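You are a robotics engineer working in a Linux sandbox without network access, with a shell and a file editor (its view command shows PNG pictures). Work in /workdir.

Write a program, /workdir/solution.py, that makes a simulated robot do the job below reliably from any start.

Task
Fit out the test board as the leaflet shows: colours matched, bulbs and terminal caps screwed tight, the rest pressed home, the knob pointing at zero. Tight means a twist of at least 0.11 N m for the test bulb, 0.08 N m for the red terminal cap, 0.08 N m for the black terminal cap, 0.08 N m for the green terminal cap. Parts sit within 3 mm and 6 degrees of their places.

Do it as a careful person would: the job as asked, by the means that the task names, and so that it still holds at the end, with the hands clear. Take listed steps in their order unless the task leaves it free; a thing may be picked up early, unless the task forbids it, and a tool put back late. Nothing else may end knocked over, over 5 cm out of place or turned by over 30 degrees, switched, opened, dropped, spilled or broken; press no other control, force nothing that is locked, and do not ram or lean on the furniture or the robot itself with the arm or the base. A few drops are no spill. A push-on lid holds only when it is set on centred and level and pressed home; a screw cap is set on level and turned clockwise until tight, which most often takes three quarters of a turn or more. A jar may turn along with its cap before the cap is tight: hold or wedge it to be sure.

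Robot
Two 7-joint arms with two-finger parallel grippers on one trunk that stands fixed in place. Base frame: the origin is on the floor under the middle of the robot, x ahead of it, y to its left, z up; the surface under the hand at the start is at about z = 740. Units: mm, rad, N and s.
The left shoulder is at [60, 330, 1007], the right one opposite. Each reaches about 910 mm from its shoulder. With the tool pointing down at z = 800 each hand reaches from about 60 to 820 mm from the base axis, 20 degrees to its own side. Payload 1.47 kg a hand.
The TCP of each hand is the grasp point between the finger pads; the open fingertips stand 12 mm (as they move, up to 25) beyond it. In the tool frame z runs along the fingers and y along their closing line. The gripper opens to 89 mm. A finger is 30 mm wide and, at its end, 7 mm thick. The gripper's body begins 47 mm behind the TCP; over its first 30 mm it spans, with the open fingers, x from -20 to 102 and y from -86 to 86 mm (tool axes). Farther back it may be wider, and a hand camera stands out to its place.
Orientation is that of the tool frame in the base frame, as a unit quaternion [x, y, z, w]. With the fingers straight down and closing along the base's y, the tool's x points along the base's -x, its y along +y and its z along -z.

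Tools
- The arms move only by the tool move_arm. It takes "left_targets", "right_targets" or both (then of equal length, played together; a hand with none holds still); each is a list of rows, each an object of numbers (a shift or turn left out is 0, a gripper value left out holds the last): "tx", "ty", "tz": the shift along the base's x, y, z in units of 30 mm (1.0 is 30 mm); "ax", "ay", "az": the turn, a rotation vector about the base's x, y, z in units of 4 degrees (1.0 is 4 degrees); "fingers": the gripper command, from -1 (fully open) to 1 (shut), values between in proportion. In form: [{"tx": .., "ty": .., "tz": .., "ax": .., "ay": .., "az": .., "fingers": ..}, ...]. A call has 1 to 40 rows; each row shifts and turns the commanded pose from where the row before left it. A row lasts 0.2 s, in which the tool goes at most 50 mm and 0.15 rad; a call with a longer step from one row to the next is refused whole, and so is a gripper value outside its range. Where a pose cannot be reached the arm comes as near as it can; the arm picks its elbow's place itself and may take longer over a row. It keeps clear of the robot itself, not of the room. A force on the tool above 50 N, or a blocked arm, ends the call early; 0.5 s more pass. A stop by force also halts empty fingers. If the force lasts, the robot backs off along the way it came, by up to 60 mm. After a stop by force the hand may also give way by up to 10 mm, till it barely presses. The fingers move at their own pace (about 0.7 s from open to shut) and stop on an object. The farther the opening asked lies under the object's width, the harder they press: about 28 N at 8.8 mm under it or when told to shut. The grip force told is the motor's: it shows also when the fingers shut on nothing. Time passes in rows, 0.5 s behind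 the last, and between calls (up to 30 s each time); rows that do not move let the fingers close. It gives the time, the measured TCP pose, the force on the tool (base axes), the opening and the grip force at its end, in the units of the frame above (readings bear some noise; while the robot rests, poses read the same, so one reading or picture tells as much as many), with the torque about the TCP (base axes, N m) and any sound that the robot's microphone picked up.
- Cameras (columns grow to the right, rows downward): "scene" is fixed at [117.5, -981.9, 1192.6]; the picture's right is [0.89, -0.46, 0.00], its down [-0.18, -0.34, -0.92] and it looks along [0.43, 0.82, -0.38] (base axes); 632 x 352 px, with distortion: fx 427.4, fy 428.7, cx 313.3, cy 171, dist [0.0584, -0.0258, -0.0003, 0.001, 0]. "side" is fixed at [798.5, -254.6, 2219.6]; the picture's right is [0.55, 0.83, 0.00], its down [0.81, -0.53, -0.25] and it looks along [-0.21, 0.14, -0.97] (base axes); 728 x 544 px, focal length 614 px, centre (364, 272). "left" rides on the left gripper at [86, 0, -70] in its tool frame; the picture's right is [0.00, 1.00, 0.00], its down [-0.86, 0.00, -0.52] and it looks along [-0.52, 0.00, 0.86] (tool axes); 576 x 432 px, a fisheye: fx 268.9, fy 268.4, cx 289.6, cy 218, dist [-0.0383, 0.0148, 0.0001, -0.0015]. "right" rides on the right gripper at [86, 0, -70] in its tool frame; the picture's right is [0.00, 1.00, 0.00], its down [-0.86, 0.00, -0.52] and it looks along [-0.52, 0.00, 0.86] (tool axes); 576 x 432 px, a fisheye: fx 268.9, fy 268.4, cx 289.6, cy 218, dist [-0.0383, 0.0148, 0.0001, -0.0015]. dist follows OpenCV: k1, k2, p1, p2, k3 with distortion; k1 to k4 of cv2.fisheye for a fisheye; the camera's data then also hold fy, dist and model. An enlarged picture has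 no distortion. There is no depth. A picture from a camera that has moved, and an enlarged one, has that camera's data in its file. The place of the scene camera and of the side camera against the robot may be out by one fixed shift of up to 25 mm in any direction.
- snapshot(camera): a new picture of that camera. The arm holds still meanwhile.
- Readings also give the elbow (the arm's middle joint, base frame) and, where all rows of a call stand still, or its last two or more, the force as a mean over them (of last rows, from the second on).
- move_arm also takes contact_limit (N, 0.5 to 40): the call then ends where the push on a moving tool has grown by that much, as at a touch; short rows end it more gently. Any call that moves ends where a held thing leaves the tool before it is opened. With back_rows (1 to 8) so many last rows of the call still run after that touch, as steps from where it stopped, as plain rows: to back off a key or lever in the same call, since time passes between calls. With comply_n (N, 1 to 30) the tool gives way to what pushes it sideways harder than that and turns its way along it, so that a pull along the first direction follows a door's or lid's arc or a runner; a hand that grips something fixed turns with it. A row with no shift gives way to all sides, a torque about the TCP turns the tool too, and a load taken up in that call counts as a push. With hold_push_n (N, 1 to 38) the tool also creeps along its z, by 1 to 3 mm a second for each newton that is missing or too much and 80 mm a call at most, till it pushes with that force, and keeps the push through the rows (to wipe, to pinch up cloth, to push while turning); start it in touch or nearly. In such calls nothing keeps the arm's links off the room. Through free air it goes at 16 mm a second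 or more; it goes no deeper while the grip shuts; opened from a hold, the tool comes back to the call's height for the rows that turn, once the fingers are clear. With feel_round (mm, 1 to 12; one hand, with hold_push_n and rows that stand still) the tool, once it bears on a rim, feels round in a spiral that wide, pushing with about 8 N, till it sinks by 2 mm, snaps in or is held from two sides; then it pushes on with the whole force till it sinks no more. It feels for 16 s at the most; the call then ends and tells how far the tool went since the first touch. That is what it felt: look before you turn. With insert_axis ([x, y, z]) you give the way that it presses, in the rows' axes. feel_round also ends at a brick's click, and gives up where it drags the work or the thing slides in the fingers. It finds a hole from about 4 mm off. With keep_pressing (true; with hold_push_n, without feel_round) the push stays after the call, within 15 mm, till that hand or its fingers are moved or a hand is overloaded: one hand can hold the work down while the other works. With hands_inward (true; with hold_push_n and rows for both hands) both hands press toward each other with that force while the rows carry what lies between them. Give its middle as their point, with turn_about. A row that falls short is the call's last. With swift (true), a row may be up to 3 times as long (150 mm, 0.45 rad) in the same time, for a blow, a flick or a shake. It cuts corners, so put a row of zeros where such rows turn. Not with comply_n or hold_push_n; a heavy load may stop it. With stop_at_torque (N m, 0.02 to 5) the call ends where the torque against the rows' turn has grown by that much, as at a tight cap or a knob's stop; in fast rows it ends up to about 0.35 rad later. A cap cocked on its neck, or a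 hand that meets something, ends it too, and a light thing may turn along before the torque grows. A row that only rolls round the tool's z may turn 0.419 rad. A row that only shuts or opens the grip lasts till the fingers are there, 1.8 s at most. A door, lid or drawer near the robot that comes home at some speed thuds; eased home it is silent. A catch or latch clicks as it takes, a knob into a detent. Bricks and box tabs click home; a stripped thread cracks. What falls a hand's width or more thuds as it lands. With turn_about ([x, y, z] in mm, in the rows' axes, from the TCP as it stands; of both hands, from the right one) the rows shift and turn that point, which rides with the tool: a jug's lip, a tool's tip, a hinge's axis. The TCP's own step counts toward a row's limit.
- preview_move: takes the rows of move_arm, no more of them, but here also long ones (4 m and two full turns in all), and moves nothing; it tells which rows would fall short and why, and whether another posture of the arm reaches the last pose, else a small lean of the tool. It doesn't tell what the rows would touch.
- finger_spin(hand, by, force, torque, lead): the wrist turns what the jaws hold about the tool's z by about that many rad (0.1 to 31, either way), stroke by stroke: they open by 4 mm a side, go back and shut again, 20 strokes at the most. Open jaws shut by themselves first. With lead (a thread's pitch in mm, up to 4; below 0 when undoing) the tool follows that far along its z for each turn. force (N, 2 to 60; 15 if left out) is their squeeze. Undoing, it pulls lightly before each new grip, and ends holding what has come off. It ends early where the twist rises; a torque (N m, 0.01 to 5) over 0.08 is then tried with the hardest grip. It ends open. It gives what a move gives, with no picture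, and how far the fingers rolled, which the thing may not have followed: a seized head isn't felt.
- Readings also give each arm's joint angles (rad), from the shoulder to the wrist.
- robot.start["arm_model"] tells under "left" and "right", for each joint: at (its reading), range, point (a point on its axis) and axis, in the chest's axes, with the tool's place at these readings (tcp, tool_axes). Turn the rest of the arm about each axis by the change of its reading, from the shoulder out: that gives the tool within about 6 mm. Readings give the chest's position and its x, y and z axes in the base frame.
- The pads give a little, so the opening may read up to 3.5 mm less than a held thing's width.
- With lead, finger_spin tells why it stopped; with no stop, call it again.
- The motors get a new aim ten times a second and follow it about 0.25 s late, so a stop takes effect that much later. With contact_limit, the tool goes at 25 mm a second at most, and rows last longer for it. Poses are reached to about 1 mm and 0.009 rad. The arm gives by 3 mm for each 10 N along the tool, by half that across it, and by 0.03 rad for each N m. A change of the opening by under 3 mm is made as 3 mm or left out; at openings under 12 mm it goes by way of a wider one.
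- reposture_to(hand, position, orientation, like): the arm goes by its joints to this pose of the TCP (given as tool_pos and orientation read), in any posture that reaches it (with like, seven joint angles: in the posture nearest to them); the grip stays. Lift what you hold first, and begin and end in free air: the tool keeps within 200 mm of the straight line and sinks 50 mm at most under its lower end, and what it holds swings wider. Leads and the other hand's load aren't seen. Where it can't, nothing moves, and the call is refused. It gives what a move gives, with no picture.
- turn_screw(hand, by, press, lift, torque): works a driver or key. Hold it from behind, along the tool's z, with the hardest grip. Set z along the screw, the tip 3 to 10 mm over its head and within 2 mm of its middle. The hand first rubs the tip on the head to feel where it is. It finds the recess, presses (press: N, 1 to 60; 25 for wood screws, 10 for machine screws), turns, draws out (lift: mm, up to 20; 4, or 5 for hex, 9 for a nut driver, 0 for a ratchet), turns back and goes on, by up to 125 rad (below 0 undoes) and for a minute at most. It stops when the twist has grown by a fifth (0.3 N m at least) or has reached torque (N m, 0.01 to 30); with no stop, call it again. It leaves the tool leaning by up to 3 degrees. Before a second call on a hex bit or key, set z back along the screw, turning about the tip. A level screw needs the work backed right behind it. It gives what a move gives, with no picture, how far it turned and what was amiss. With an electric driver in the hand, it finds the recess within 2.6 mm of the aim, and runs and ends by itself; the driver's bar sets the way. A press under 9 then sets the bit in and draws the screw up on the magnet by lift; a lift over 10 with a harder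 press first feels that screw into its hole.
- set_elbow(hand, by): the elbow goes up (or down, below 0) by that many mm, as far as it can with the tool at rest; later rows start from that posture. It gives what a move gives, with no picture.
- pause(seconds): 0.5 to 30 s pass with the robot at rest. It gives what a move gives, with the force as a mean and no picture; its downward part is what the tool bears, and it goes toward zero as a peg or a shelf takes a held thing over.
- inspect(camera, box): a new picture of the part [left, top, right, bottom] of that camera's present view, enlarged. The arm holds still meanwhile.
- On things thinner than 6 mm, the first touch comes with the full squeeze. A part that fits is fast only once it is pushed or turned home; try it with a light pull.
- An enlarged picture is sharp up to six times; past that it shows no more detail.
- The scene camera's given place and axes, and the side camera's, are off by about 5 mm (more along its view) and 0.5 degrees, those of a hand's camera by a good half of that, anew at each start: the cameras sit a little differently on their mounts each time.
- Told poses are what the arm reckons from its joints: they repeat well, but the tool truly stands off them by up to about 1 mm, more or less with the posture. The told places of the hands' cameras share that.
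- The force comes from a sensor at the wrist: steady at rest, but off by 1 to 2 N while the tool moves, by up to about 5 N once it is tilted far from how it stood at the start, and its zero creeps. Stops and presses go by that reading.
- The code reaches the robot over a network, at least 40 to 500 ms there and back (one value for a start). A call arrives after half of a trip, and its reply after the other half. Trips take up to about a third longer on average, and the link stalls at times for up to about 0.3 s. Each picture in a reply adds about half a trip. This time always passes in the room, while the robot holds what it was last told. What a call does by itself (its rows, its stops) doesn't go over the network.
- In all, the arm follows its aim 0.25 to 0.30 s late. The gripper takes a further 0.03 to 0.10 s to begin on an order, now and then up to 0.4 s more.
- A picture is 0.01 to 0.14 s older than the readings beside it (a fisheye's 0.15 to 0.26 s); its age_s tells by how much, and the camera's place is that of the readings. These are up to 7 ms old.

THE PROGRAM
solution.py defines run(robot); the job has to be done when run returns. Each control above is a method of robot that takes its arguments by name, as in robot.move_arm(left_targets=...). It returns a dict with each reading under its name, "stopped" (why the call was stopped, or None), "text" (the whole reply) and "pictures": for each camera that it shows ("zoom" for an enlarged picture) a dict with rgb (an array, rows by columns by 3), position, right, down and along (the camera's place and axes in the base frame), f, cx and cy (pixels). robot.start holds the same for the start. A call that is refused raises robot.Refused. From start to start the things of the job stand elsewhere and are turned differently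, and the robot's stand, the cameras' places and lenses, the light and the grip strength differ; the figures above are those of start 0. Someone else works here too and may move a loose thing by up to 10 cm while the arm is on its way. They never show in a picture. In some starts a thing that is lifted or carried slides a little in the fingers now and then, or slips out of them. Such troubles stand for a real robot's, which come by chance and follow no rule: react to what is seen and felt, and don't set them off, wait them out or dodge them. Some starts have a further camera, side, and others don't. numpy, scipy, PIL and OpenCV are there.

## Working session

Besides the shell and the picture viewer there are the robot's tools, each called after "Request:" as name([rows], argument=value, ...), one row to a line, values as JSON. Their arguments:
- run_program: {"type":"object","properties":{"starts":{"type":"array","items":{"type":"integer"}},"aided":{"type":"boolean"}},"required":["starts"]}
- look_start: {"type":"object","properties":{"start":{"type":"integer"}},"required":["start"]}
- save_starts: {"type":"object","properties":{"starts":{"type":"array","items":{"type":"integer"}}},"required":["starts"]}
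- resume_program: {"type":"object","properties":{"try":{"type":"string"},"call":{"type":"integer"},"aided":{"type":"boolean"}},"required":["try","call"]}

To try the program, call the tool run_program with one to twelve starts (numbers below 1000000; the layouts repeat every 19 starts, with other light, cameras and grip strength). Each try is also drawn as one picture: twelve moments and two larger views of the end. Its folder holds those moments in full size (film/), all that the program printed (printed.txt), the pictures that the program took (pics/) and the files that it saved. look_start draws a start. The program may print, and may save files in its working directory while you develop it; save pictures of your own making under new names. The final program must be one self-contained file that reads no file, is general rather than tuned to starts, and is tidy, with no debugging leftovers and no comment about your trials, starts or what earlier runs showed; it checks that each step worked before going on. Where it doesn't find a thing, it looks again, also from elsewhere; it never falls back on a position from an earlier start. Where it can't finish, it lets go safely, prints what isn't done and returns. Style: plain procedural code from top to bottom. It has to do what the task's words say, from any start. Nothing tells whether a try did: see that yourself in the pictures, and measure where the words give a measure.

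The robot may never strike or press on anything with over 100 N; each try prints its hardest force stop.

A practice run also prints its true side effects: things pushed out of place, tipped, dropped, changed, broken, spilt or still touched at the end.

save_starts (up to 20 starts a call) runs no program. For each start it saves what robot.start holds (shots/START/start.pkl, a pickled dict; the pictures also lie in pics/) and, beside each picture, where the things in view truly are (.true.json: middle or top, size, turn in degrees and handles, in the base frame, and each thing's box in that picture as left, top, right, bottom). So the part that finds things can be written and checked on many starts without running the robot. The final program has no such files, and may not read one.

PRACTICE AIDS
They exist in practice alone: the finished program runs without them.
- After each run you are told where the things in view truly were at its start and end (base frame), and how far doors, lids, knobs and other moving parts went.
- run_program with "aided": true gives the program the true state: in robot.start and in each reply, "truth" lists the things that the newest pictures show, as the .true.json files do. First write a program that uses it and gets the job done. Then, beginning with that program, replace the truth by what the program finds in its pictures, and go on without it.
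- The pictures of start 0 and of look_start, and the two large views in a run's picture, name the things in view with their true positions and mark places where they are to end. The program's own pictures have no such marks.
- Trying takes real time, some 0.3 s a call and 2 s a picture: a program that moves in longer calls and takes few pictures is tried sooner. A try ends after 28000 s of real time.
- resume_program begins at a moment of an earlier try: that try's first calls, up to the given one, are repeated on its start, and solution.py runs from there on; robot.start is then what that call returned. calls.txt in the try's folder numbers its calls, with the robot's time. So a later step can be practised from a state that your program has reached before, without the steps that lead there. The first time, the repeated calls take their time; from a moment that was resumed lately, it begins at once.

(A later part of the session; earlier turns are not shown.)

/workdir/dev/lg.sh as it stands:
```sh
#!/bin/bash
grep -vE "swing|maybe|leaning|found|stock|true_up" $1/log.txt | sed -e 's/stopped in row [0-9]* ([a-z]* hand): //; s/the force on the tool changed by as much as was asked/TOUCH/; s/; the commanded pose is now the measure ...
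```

View /workdir/pics/a.png

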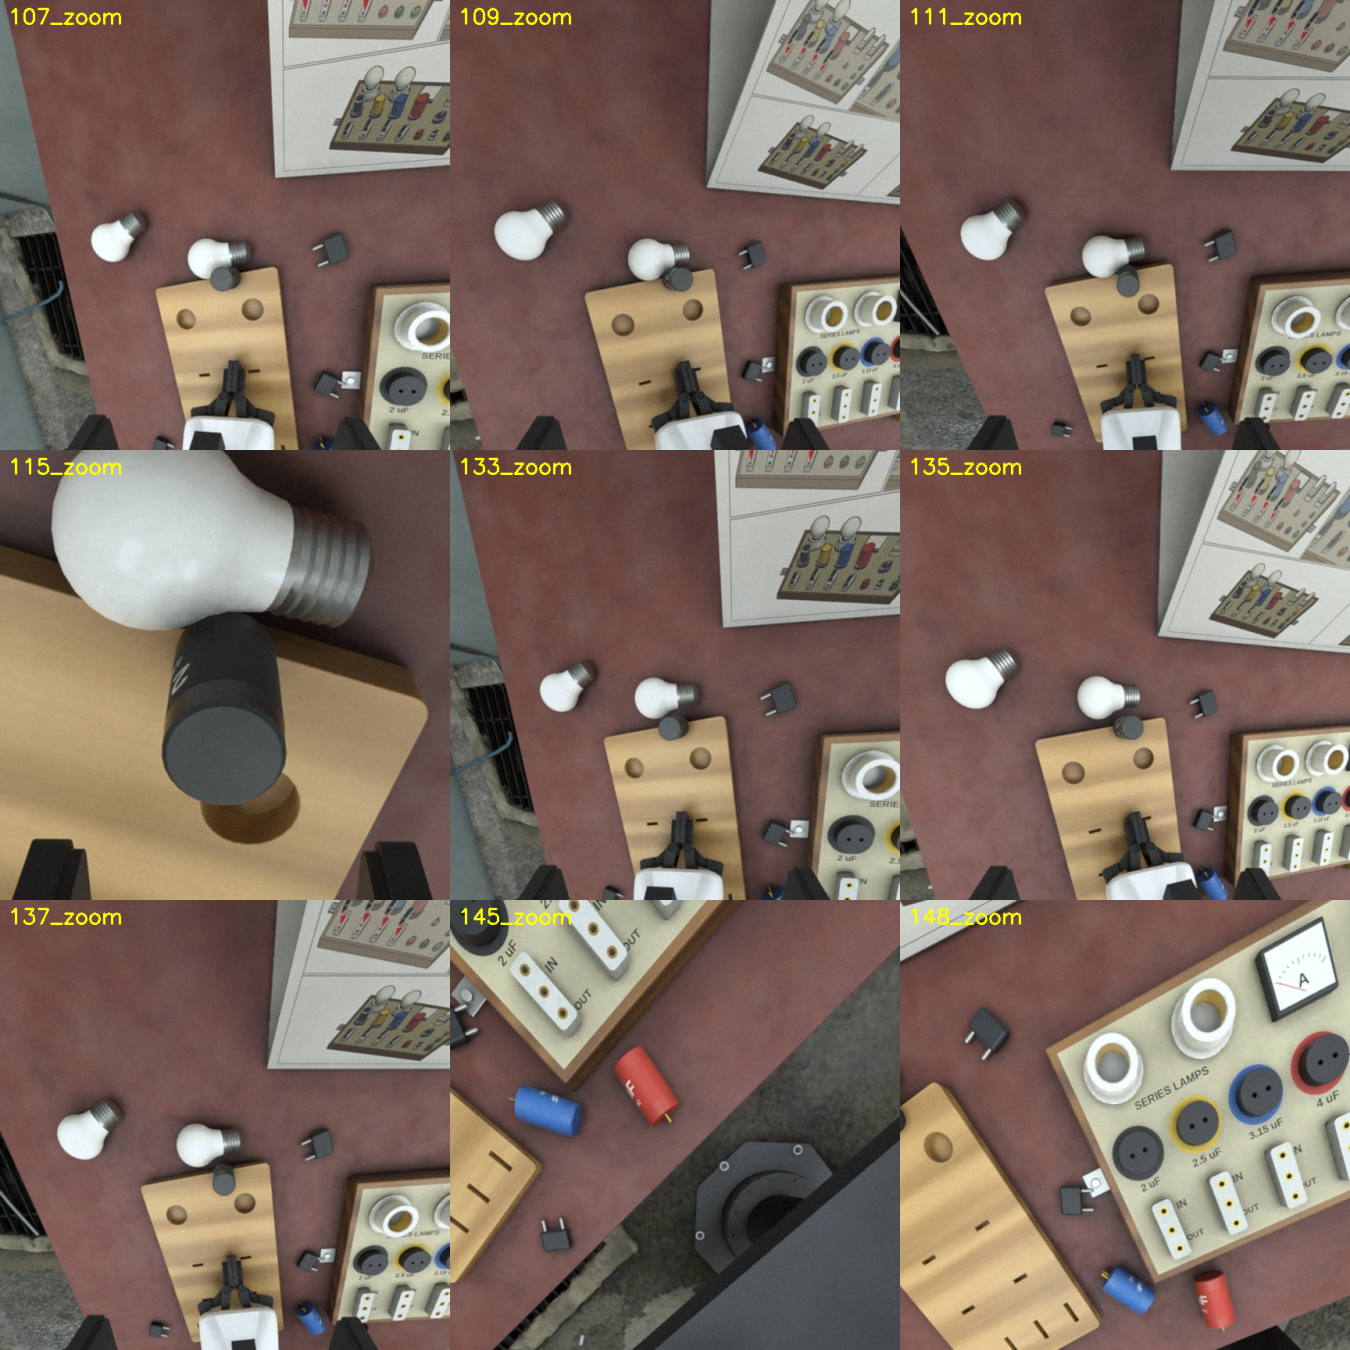

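Request:
run_program(starts=[109,128,147,185])

```text
start 109: the program ran to its end; ended at 546 s after 281 calls; force stops 0; side effects: tb capacitor black on the floor; picture: runs/039_start109/film.png
truly, at the start (base frame, mm): test bulb middle [718.0, 431.0, 759.0], turned 6.0 degrees; test bulb middle [679.0, 300.0, 758.0], turned -49.0 degrees; fuse carrier middle [652.0, -396.0, 754.0], turned -126.0 degrees; fuse carrier middle [561.0, -314.0, 752.0], turned -115.0 degrees; black capacitor middle [661.0, 256.0, 776.0], turned -160.0 degrees; shorting link middle [518.0, 167.0, 746.0], turned -114.0 degrees; yellow capacitor middle [382.0, -159.0, 753.0], turned 72.0 degrees; shorting link middle [680.0, 175.0, 746.0], turned 110.0 degrees; blue capacitor middle [415.0, 161.0, 755.0], turned -151.0 degrees; shorting link middle [333.0, 246.0, 746.0], turned -36.0 degrees; red capacitor middle [358.0, 79.0, 756.0], turned -7.0 degrees; shorting link middle [395.0, 420.0, 746.0], turned -110.0 degrees; regulator knob middle [561.0, -407.0, 749.0], turned -61.0 degrees; orange lens middle [608.0, -517.0, 748.0], turned -158.0 degrees; green lens middle [472.0, -593.0, 748.0], turned 92.0 degrees; red terminal cap middle [476.0, -266.0, 749.0], turned 6.0 degrees
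truly, at the end (base frame, mm): test bulb middle [718.0, 431.0, 759.0], turned 6.0 degrees; test bulb middle [712.0, 304.0, 759.0], turned -5.0 degrees; fuse carrier middle [652.0, -396.0, 754.0], turned -126.0 degrees; fuse carrier middle [561.0, -314.0, 752.0], turned -115.0 degrees; black capacitor middle [440.0, 55.0, 13.0], turned 86.0 degrees; shorting link middle [518.0, 167.0, 746.0], turned -114.0 degrees; yellow capacitor middle [382.0, -159.0, 753.0], turned 72.0 degrees; shorting link middle [680.0, 175.0, 746.0], turned 110.0 degrees; blue capacitor middle [415.0, 161.0, 755.0], turned -151.0 degrees; shorting link middle [333.0, 246.0, 746.0], turned -36.0 degrees; red capacitor middle [353.0, -1.0, 756.0], turned 86.0 degrees; shorting link middle [395.0, 420.0, 746.0], turned -110.0 degrees; regulator knob middle [561.0, -407.0, 749.0], turned -61.0 degrees; orange lens middle [608.0, -517.0, 748.0], turned -158.0 degrees; green lens middle [472.0, -593.0, 748.0], turned 92.0 degrees; red terminal cap middle [476.0, -266.0, 749.0], turned 6.0 degrees
Setback: the black capacitor is not held as it should be
Setback: something is in the way of the black capacitor
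Setback: something is in the way of the black capacitor
Setback: something is in the way of the black capacitor
Setback: something is in the way of the black capacitor
cpu 107

start 128: the program ran to its end; ended at 399 s after 203 calls; force stops 0; side effects: none; picture: runs/039_start128/film.png
truly, at the start (base frame, mm): test bulb middle [718.0, 431.0, 759.0], turned 6.0 degrees; test bulb middle [679.0, 300.0, 758.0], turned -49.0 degrees; fuse carrier middle [652.0, -396.0, 754.0], turned -126.0 degrees; fuse carrier middle [561.0, -314.0, 752.0], turned -115.0 degrees; black capacitor middle [661.0, 256.0, 776.0], turned -160.0 degrees; shorting link middle [518.0, 167.0, 746.0], turned -114.0 degrees; yellow capacitor middle [382.0, -159.0, 753.0], turned 72.0 degrees; shorting link middle [680.0, 175.0, 746.0], turned 110.0 degrees; blue capacitor middle [415.0, 161.0, 755.0], turned -151.0 degrees; shorting link middle [333.0, 246.0, 746.0], turned -36.0 degrees; red capacitor middle [358.0, 79.0, 756.0], turned -7.0 degrees; shorting link middle [395.0, 420.0, 746.0], turned -110.0 degrees; regulator knob middle [561.0, -407.0, 749.0], turned -61.0 degrees; orange lens middle [608.0, -517.0, 748.0], turned -158.0 degrees; green lens middle [472.0, -593.0, 748.0], turned 92.0 degrees; red terminal cap middle [476.0, -266.0, 749.0], turned 6.0 degrees
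truly, at the end (base frame, mm): test bulb middle [718.0, 431.0, 759.0], turned 6.0 degrees; test bulb middle [786.0, 257.0, 758.0], turned -119.0 degrees; fuse carrier middle [652.0, -396.0, 754.0], turned -126.0 degrees; fuse carrier middle [561.0, -314.0, 752.0], turned -115.0 degrees; black capacitor middle [690.0, 334.0, 753.0], turned 156.0 degrees; shorting link middle [518.0, 167.0, 746.0], turned -114.0 degrees; yellow capacitor middle [382.0, -159.0, 753.0], turned 72.0 degrees; shorting link middle [680.0, 175.0, 746.0], turned 110.0 degrees; blue capacitor middle [415.0, 161.0, 755.0], turned -151.0 degrees; shorting link middle [333.0, 246.0, 746.0], turned -36.0 degrees; red capacitor middle [358.0, 79.0, 756.0], turned -7.0 degrees; shorting link middle [395.0, 420.0, 746.0], turned -110.0 degrees; regulator knob middle [561.0, -407.0, 749.0], turned -61.0 degrees; orange lens middle [608.0, -517.0, 748.0], turned -158.0 degrees; green lens middle [472.0, -593.0, 748.0], turned 92.0 degrees; red terminal cap middle [476.0, -266.0, 749.0], turned 6.0 degrees
Setback: the black capacitor has to be taken otherwise
cpu 99

start 147: the program ran to its end; ended at 455 s after 197 calls; force stops 0; side effects: none; picture: runs/039_start147/film.png
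truly, at the start (base frame, mm): test bulb middle [718.0, 431.0, 759.0], turned 6.0 degrees; test bulb middle [679.0, 300.0, 758.0], turned -49.0 degrees; fuse carrier middle [652.0, -396.0, 754.0], turned -126.0 degrees; fuse carrier middle [561.0, -314.0, 752.0], turned -115.0 degrees; black capacitor middle [661.0, 255.0, 776.0], turned -160.0 degrees; shorting link middle [518.0, 167.0, 746.0], turned -114.0 degrees; yellow capacitor middle [382.0, -159.0, 753.0], turned 72.0 degrees; shorting link middle [680.0, 175.0, 746.0], turned 110.0 degrees; blue capacitor middle [415.0, 161.0, 755.0], turned -151.0 degrees; shorting link middle [333.0, 246.0, 746.0], turned -36.0 degrees; red capacitor middle [358.0, 79.0, 756.0], turned -7.0 degrees; shorting link middle [395.0, 420.0, 746.0], turned -110.0 degrees; regulator knob middle [561.0, -407.0, 749.0], turned -61.0 degrees; orange lens middle [608.0, -517.0, 748.0], turned -158.0 degrees; green lens middle [472.0, -593.0, 748.0], turned 92.0 degrees; red terminal cap middle [476.0, -266.0, 749.0], turned 6.0 degrees
truly, at the end (base frame, mm): test bulb middle [718.0, 431.0, 759.0], turned 6.0 degrees; test bulb middle [749.0, 282.0, 759.0], turned 134.0 degrees; fuse carrier middle [652.0, -396.0, 754.0], turned -126.0 degrees; fuse carrier middle [561.0, -314.0, 752.0], turned -115.0 degrees; black capacitor middle [701.0, 282.0, 753.0], turned -65.0 degrees; shorting link middle [518.0, 167.0, 746.0], turned -114.0 degrees; yellow capacitor middle [382.0, -159.0, 753.0], turned 72.0 degrees; shorting link middle [680.0, 175.0, 746.0], turned 110.0 degrees; blue capacitor middle [415.0, 161.0, 755.0], turned -151.0 degrees; shorting link middle [333.0, 246.0, 746.0], turned -36.0 degrees; red capacitor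 middle [358.0, 79.0, 756.0], turned -7.0 degrees; shorting link middle [395.0, 420.0, 746.0], turned -110.0 degrees; regulator knob middle [561.0, -407.0, 749.0], turned -61.0 degrees; orange lens middle [608.0, -517.0, 748.0], turned -158.0 degrees; green lens middle [472.0, -593.0, 748.0], turned 92.0 degrees; red terminal cap middle [476.0, -266.0, 749.0], turned 6.0 degrees
Setback: the black capacitor has to be taken otherwise
cpu 87

start 185: the program ran to its end; ended at 578 s after 288 calls; force stops 0; side effects: none; picture: runs/039_start185/film.png
truly, at the start (base frame, mm): test bulb middle [718.0, 431.0, 759.0], turned 6.0 degrees; test bulb middle [679.0, 300.0, 758.0], turned -49.0 degrees; fuse carrier middle [652.0, -396.0, 754.0], turned -126.0 degrees; fuse carrier middle [561.0, -314.0, 752.0], turned -115.0 degrees; black capacitor middle [661.0, 256.0, 776.0], turned -160.0 degrees; shorting link middle [518.0, 167.0, 746.0], turned -114.0 degrees; yellow capacitor middle [382.0, -159.0, 753.0], turned 72.0 degrees; shorting link middle [680.0, 175.0, 746.0], turned 110.0 degrees; blue capacitor middle [415.0, 161.0, 755.0], turned -151.0 degrees; shorting link middle [333.0, 246.0, 746.0], turned -36.0 degrees; red capacitor middle [358.0, 79.0, 756.0], turned -7.0 degrees; shorting link middle [395.0, 420.0, 746.0], turned -110.0 degrees; regulator knob middle [561.0, -407.0, 749.0], turned -61.0 degrees; orange lens middle [608.0, -517.0, 748.0], turned -158.0 degrees; green lens middle [472.0, -593.0, 748.0], turned 92.0 degrees; red terminal cap middle [476.0, -266.0, 749.0], turned 6.0 degrees
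truly, at the end (base frame, mm): test bulb middle [718.0, 431.0, 759.0], turned 6.0 degrees; test bulb middle [751.0, 295.0, 759.0], turned 133.0 degrees; fuse carrier middle [652.0, -396.0, 754.0], turned -126.0 degrees; fuse carrier middle [561.0, -314.0, 752.0], turned -115.0 degrees; black capacitor middle [351.0, -18.0, 752.0], turned -30.0 degrees; shorting link middle [518.0, 167.0, 746.0], turned -114.0 degrees; yellow capacitor middle [382.0, -159.0, 753.0], turned 72.0 degrees; shorting link middle [680.0, 175.0, 746.0], turned 110.0 degrees; blue capacitor middle [415.0, 161.0, 755.0], turned -151.0 degrees; shorting link middle [333.0, 246.0, 746.0], turned -36.0 degrees; red capacitor middle [358.0, 79.0, 756.0], turned -7.0 degrees; shorting link middle [395.0, 420.0, 746.0], turned -110.0 degrees; regulator knob middle [561.0, -407.0, 749.0], turned -61.0 degrees; orange lens middle [608.0, -517.0, 748.0], turned -158.0 degrees; green lens middle [472.0, -593.0, 748.0], turned 92.0 degrees; red terminal cap middle [476.0, -266.0, 749.0], turned 6.0 degrees
Setback: the black capacitor is not where it was
cpu 101
```

```bash
cd /workdir; for s in 109 128 147 185; do echo == $s; bash dev/lg.sh runs/039_start$s | grep -vE "pins|bore|examine|cl5" | cut -c1-170 | tail -n +3; done
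```

```text
== 109
[76 148] HOLD [[ 0.8 0. -0.6 ]
 [535.21 288.56 782.69]] [659.91 308.81 774.62]
[92 184] PICK black capacitor left axial [659.91 308.81 774.62] cost 3.18 z [ 0.01 -0. -1. ] w 24.92 36.92
[95 189] hover black capacitor fit 0.80 0.87 moved [-0.88 7.3 0.31] [ 0.47 0.3 -90.06]
[100 209] rocked [662.1 318.3 811.9] [ -2.9 2.6 -11.7] [535.8 288.3 784.1] [ 3.8 0.2 31.6]
[107 229] rocked [661.1 316.2 809. ] [ -0.6 -1.8 -16.8] [532.4 290.9 783.9] [-0.4 0.6 31.7]
[114 249] rocked [662.4 319. 813.6] [ 2.4 1.5 -19.9] [537.9 289.1 786. ] [ 6.1 1. 32.4]
[121 269] rocked [660.3 317.6 807.5] [ -1.2 1.2 -18. ] [532.6 290.4 784. ] [-0.6 0.3 32. ]
[128 289] rocked [663.2 316.4 817.1] [ 0.4 -0.4 -0.2] [541.2 285.9 783.6] [10.2 1.2 30.4]
[131 297] PASS black capacitor left axial
[139 312] grip black capacitor left 2 fit 0.62 foot moved [ 13.82 0.2 -68.55] turned [173.28 36.84 15.42] SLID
[139 312] SETBACK the black capacitor is not held as it should be 
[140 312] grip black capacitor left 1 fit 0.78 foot moved [-1.53 0. 0.9 ] turned [0. 1.39 0. ] 
[140 312] PUT black capacitor left [352.16 -6.46 787.33] z [ 0. 0. -1.]
[143 320] grip black capacitor left 1 fit 0.58 foot moved [ 1.35 -0. 0.66] turned [-0. -4.73 -0. ] 
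[144 323] left {cl4} [344.4 2.1 791.8] F [-0.1, 0.2, 1.0] w 25.00 TOUCH
[145 325] left {cl4} [344.6 2. 791.8] F [0.1, 0.4, 0.9] w 25.00 TOUCH
[146 326] left {cl4} [345.2 1.7 791.9] F [-0.3, 0.5, 0.7] w 25.00 TOUCH
[147 327] left {cl4} [344.6 2.4 791.8] F [0.2, 0.3, 0.2] w 25.00 TOUCH
[148 329] SETBACK something is in the way of the black capacitor 
[149 329] grip black capacitor left 1 fit 0.58 foot moved [1.47 0. 0.58] turned [-0. -4.85 -0. ] 
[149 329] PUT black capacitor left [351.92 -76.65 787.33] z [ 0. 0. -1.]
[151 331] grip black capacitor left 1 fit 0.62 foot moved [1.46 0. 0.3 ] turned [-0. -5.1 0. ] 
[152 335] left {cl4} [345.6 -67.7 792.1] F [-0.1, -0.3, 0.9] w 25.00 TOUCH
[153 336] left {cl4} [345.6 -67.6 792.1] F [0.0, -0.1, 0.7] w 25.00 TOUCH
[154 337] left {cl4} [345.8 -67.9 792.1] F [0.0, -0.2, 0.4] w 25.00 TOUCH
[155 338] left {cl4} [345.9 -68.1 792.1] F [-0.3, -0.4, 0.6] w 25.00 TOUCH
[156 340] SETBACK something is in the way of the black capacitor 
[157 340] grip black capacitor left 1 fit 0.58 foot moved [1.6 0. 0.42] turned [-0. -5.14 -0. ] 
[157 340] PUT black capacitor left [ 351.5 -244.91 787.33] z [ 0. -0. -1.]
[159 343] grip black capacitor left 1 fit 0.63 foot moved [1.41 0. 0.65] turned [-0. -5.02 0. ] 
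[160 347] left {cl4} [ 346.3 -234.4 791.8] F [0.4, -0.3, 0.6] w 25.00 TOUCH
[161 348] left {cl4} [ 346.4 -234.3 791.8] F [0.3, 0.0, 0.8] w 25.00 TOUCH
[162 350] left {cl4} [ 346.3 -234.1 791.7] F [0.1, 0.1, 0.2] w 25.00 TOUCH
[163 351] left {cl4} [ 346.3 -232.8 791.9] F [0.3, -0.2, 0.9] w 25.00 TOUCH
[164 353] SETBACK something is in the way of the black capacitor 
[165 353] grip black capacitor left 1 fit 0.60 foot moved [1.7 0. 0.54] turned [-0. -5.26 -0. ] 
[165 353] PUT black capacitor left [ 393.55 -300.88 787.33] z [ 0. -0. -1.]
[167 355] grip black capacitor left 1 fit 0.67 foot moved [1.51 0. 0.45] turned [-0. -4.99 -0. ] 
[168 359] left {cl4} [ 388. -291.3 791.8] F [0.6, 0.1, 0.7] w 25.00 TOUCH
[169 360] left {cl4} [ 387.4 -290.6 791.9] F [0.1, -0.2, 0.6] w 25.00 TOUCH
[170 362] left {cl4} [ 387.5 -290.5 791.9] F [0.4, -0.3, 0.6] w 25.00 TOUCH
[171 363] left {cl4} [ 387.7 -290.9 791.9] F [0.5, 0.0, 0.6] w 25.00 TOUCH
[172 365] SETBACK something is in the way of the black capacitor 
[173 365] grip black capacitor left 1 fit 0.68 foot moved [1.53 0. 0.42] turned [-0. -5.21 -0. ] 
[173 365] PUT black capacitor left [352.73 134.2 787.33] z [ 0. 0. -1.]
[175 368] grip black capacitor left 1 fit 0.58 foot moved [-0.34 -0. -0.2 ] turned [-0. 0.57 0. ] 
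[176 372] left {cl4} [343.4 140.1 791.7] F [0.5, -0.5, 0.4] w 25.00 TOUCH
[177 373] left {cl4} [343.1 140.6 791.7] F [0.2, -0.3, 0.6] w 25.00 TOUCH
[178 374] left {cl4} [343.4 140.4 791.7] F [0.1, -0.1, 1.3] w 25.00 TOUCH
[179 376] left {cl4} [343.5 140.2 791.6] F [0.1, 0.1, 1.0] w 25.00 TOUCH
[182 380] right {} [ 363.4 -542.1 1007.1] F [0.1, -0.4, 0.1] w 88.90 heard: thud, thud
[281 546] table 296.00 994.00 -656.00 546.00 leaflet [ 737.26 -184. 760.78 232. ] racks [array([520.46, 309.04, 307.17, 208.24]), array([ 701.29, -334.82, 104.47, 139.06]
== 128
[76 138] HOLD [[ 0.8 0. -0.6 ]
 [534.64 287.16 782.37]] [659.54 303.63 774.28]
[91 172] PICK black capacitor left axial [659.54 303.63 774.28] cost 6.25 z [ 0.01 0. -1. ] w 24.86 38.86
[94 177] hover black capacitor fit 0.73 0.81 moved [-1.7 6.88 0.31] [ 0.21 0.63 -89.33]
[99 196] rocked [660.3 313.1 815.5] [ -1.4 1.7 -13.6] [535.8 286. 783.2] [ 6.6 -0.8 28.5]
[106 216] rocked [659.1 313.6 809.7] [ 4.2 2.5 -20.2] [536.4 286.2 784.3] [ 6.5 -1.4 30.1]
[113 235] rocked [659.5 313.9 806.5] [ 3.8 2.1 -16.6] [535.8 285.7 782.8] [ 5.5 -2.8 29.1]
[120 254] rocked [659.6 313.4 805.7] [ 3.3 2. -16.2] [534.8 285.5 783. ] [ 3.4 -4.2 30.1]
[127 274] rocked [661.5 313.3 812.4] [ 2.7 1.4 -20.6] [538.3 285.8 785.6] [ 8.8 -1.6 30.6]
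[134 294] rocked [662.1 312.6 816.5] [ 0.3 0.2 -0.8] [537.2 285. 782.9] [ 8.5 -1.2 27.7]
[150 327] SETBACK the black capacitor has to be taken otherwise 
[203 398] table 294.00 994.00 -654.00 546.00 leaflet [ 733.72 -182. 762.97 240. ] racks [array([518.47, 302.86, 311.21, 217.32]), array([ 699.94, -335.16, 104.25, 141.04]
== 147
[76 168] HOLD [[ 0.8 0. -0.6 ]
 [534.47 284.83 782.52]] [656.96 283.52 774.7 ]
[91 206] PICK black capacitor left axial [656.96 283.52 774.7 ] cost 11.16 z [ 0.01 0. -1. ] w 24.90 38.90
[94 212] hover black capacitor fit 0.81 0.92 moved [-1. -0.5 0.28] [ 0.39 0.54 -89.96]
[99 234] rocked [657.9 282.5 816.2] [ -1.9 -1. -15.6] [532. 284.6 784.3] [-1.9 -2.5 30.4]
[106 255] rocked [658.8 282.2 817.4] [ -1.6 -1. -13.5] [534.1 284.7 784.4] [ 1.6 0.2 28.9]
[113 276] rocked [657.7 282.9 817.2] [ -2.1 0.3 -13.5] [533.9 283.6 784.2] [ 0.1 -2.2 30.1]
[120 297] rocked [658.8 283.3 818.5] [ -0.5 -0.2 -11.8] [537.7 282.6 784.3] [ 6.4 0.1 28.4]
[127 319] rocked [658. 284.5 816.7] [ -1.6 2.3 -14.5] [536.7 283.9 784.5] [ 5.7 1.5 28. ]
[144 360] SETBACK the black capacitor has to be taken otherwise 
[197 454] table 294.00 994.00 -654.00 544.00 leaflet [ 734.08 -180. 762.73 232. ] racks [array([514.76, 284.53, 307.97, 210.24]), array([ 700.55, -334.08, 102.87, 137.66]
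== 185
[76 136] HOLD [[ 0.8 0. -0.6 ]
 [535.74 287.51 782.72]] [660.32 304.37 774.78]
[91 171] PICK black capacitor left axial [660.32 304.37 774.78] cost 6.16 z [ 0.01 0. -1. ] w 24.92 38.92
[94 175] hover black capacitor fit 0.69 0.12 moved [ 0.69 2.47 -0.05] [ 0.58 0.02 -88.79]
[96 180] SETBACK the black capacitor is not where it was 
[112 211] HOLD [[ 0.8 0. -0.6 ]
 [535.45 288.27 782.72]] [658.86 308.19 775.07]
[126 234] PICK black capacitor left axial [658.86 308.19 775.07] cost 5.18 z [ 0.01 0. -1. ] w 24.92 42.92
[129 238] hover black capacitor fit 0.83 0.90 moved [-0.82 -0.6 0.22] [ 0.59 0.03 -90.37]
[135 259] rocked [660.3 308.7 817. ] [ 2.6 0.9 -20.8] [537.4 287.9 786.5] [ 4.2 -0.3 31.9]
[142 279] rocked [659.1 309.2 812.2] [ -1.1 1.2 -17.9] [533.3 289.3 784.5] [-0.6 -0.6 30.2]
[149 298] rocked [659.1 309.5 811.7] [ -0.2 2.1 -18.7] [533.4 288.4 784.5] [-0.8 -2.1 30.9]
[156 317] rocked [662.1 311.1 819.8] [ 0.3 3.5 -5.8] [535.4 287.8 784.4] [ 1.5 -1.6 30.3]
[163 338] rocked [661.8 312.7 821.1] [-0.3 5.5 -3.9] [534.9 288.6 784.4] [ 2.2 0.1 29.5]
[170 357] rocked [661.4 311.4 818. ] [-0.5 3.5 -9.6] [536.3 288.5 784.4] [ 3.5 0.4 29.4]
[184 375] PICK black capacitor left axial [671.35 312.06 779.58] cost 1.29 z [-0.08 -0.02 -1. ] w 24.92 42.92
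[187 385] hover black capacitor fit 0.85 0.86 moved [ 0.97 0.53 -0.36] [ -8.07 -1.06 -94.47]
[192 405] rocked [679.6 316.3 818.3] [-0.2 5. -7.7] [536. 287. 784.3] [ 2.4 -1.8 31.7]
[199 425] rocked [679.2 318.8 820.7] [-1. 5.5 -4.4] [534.5 288. 784.5] [ 2.1 0.4 31.1]
[206 446] rocked [679.9 316.8 821.8] [ 0.3 4.5 -5.7] [536.4 287. 784.6] [ 3.4 -1.1 31.5]
[213 465] rocked [679.5 313.2 822.5] [ 0.5 0.6 -0.3] [540.1 286.8 784.5] [ 9.6 2.7 29.3]
[216 472] PASS black capacitor left axial
[223 484] grip black capacitor left 2 fit 0.74 foot moved [-0.93 0.4 4.49] turned [-0.21 2.16 -6.05] SLID
[229 494] grip black capacitor right 2 fit 0.72 foot moved [-0.13 -0.18 0.66] turned [-20.05 -0.58 0.12] 
[230 494] grip black capacitor right 1 fit 0.98 foot moved [ 0.2 0. -0.03] turned [-0. -0.3 0. ] 
[230 494] PUT black capacitor right [359.25 -1.98 752.53] z [ 0. 0.01 -1. ]
[233 501] grip black capacitor right 1 fit 0.92 foot moved [ 0.02 0. -0.4 ] turned [-0. -0.23 0. ] 
[234 506] right {cl4} [357.6 -5.7 773.2] F [-0.7, -0.2, 2.9] w 24.80 
[288 578] table 296.00 994.00 -654.00 546.00 leaflet [ 734.47 -184. 764.08 216. ] racks [array([516.19, 302.21, 313.15, 220.82]), array([ 700.36, -333.86, 100.45, 135.86]
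```

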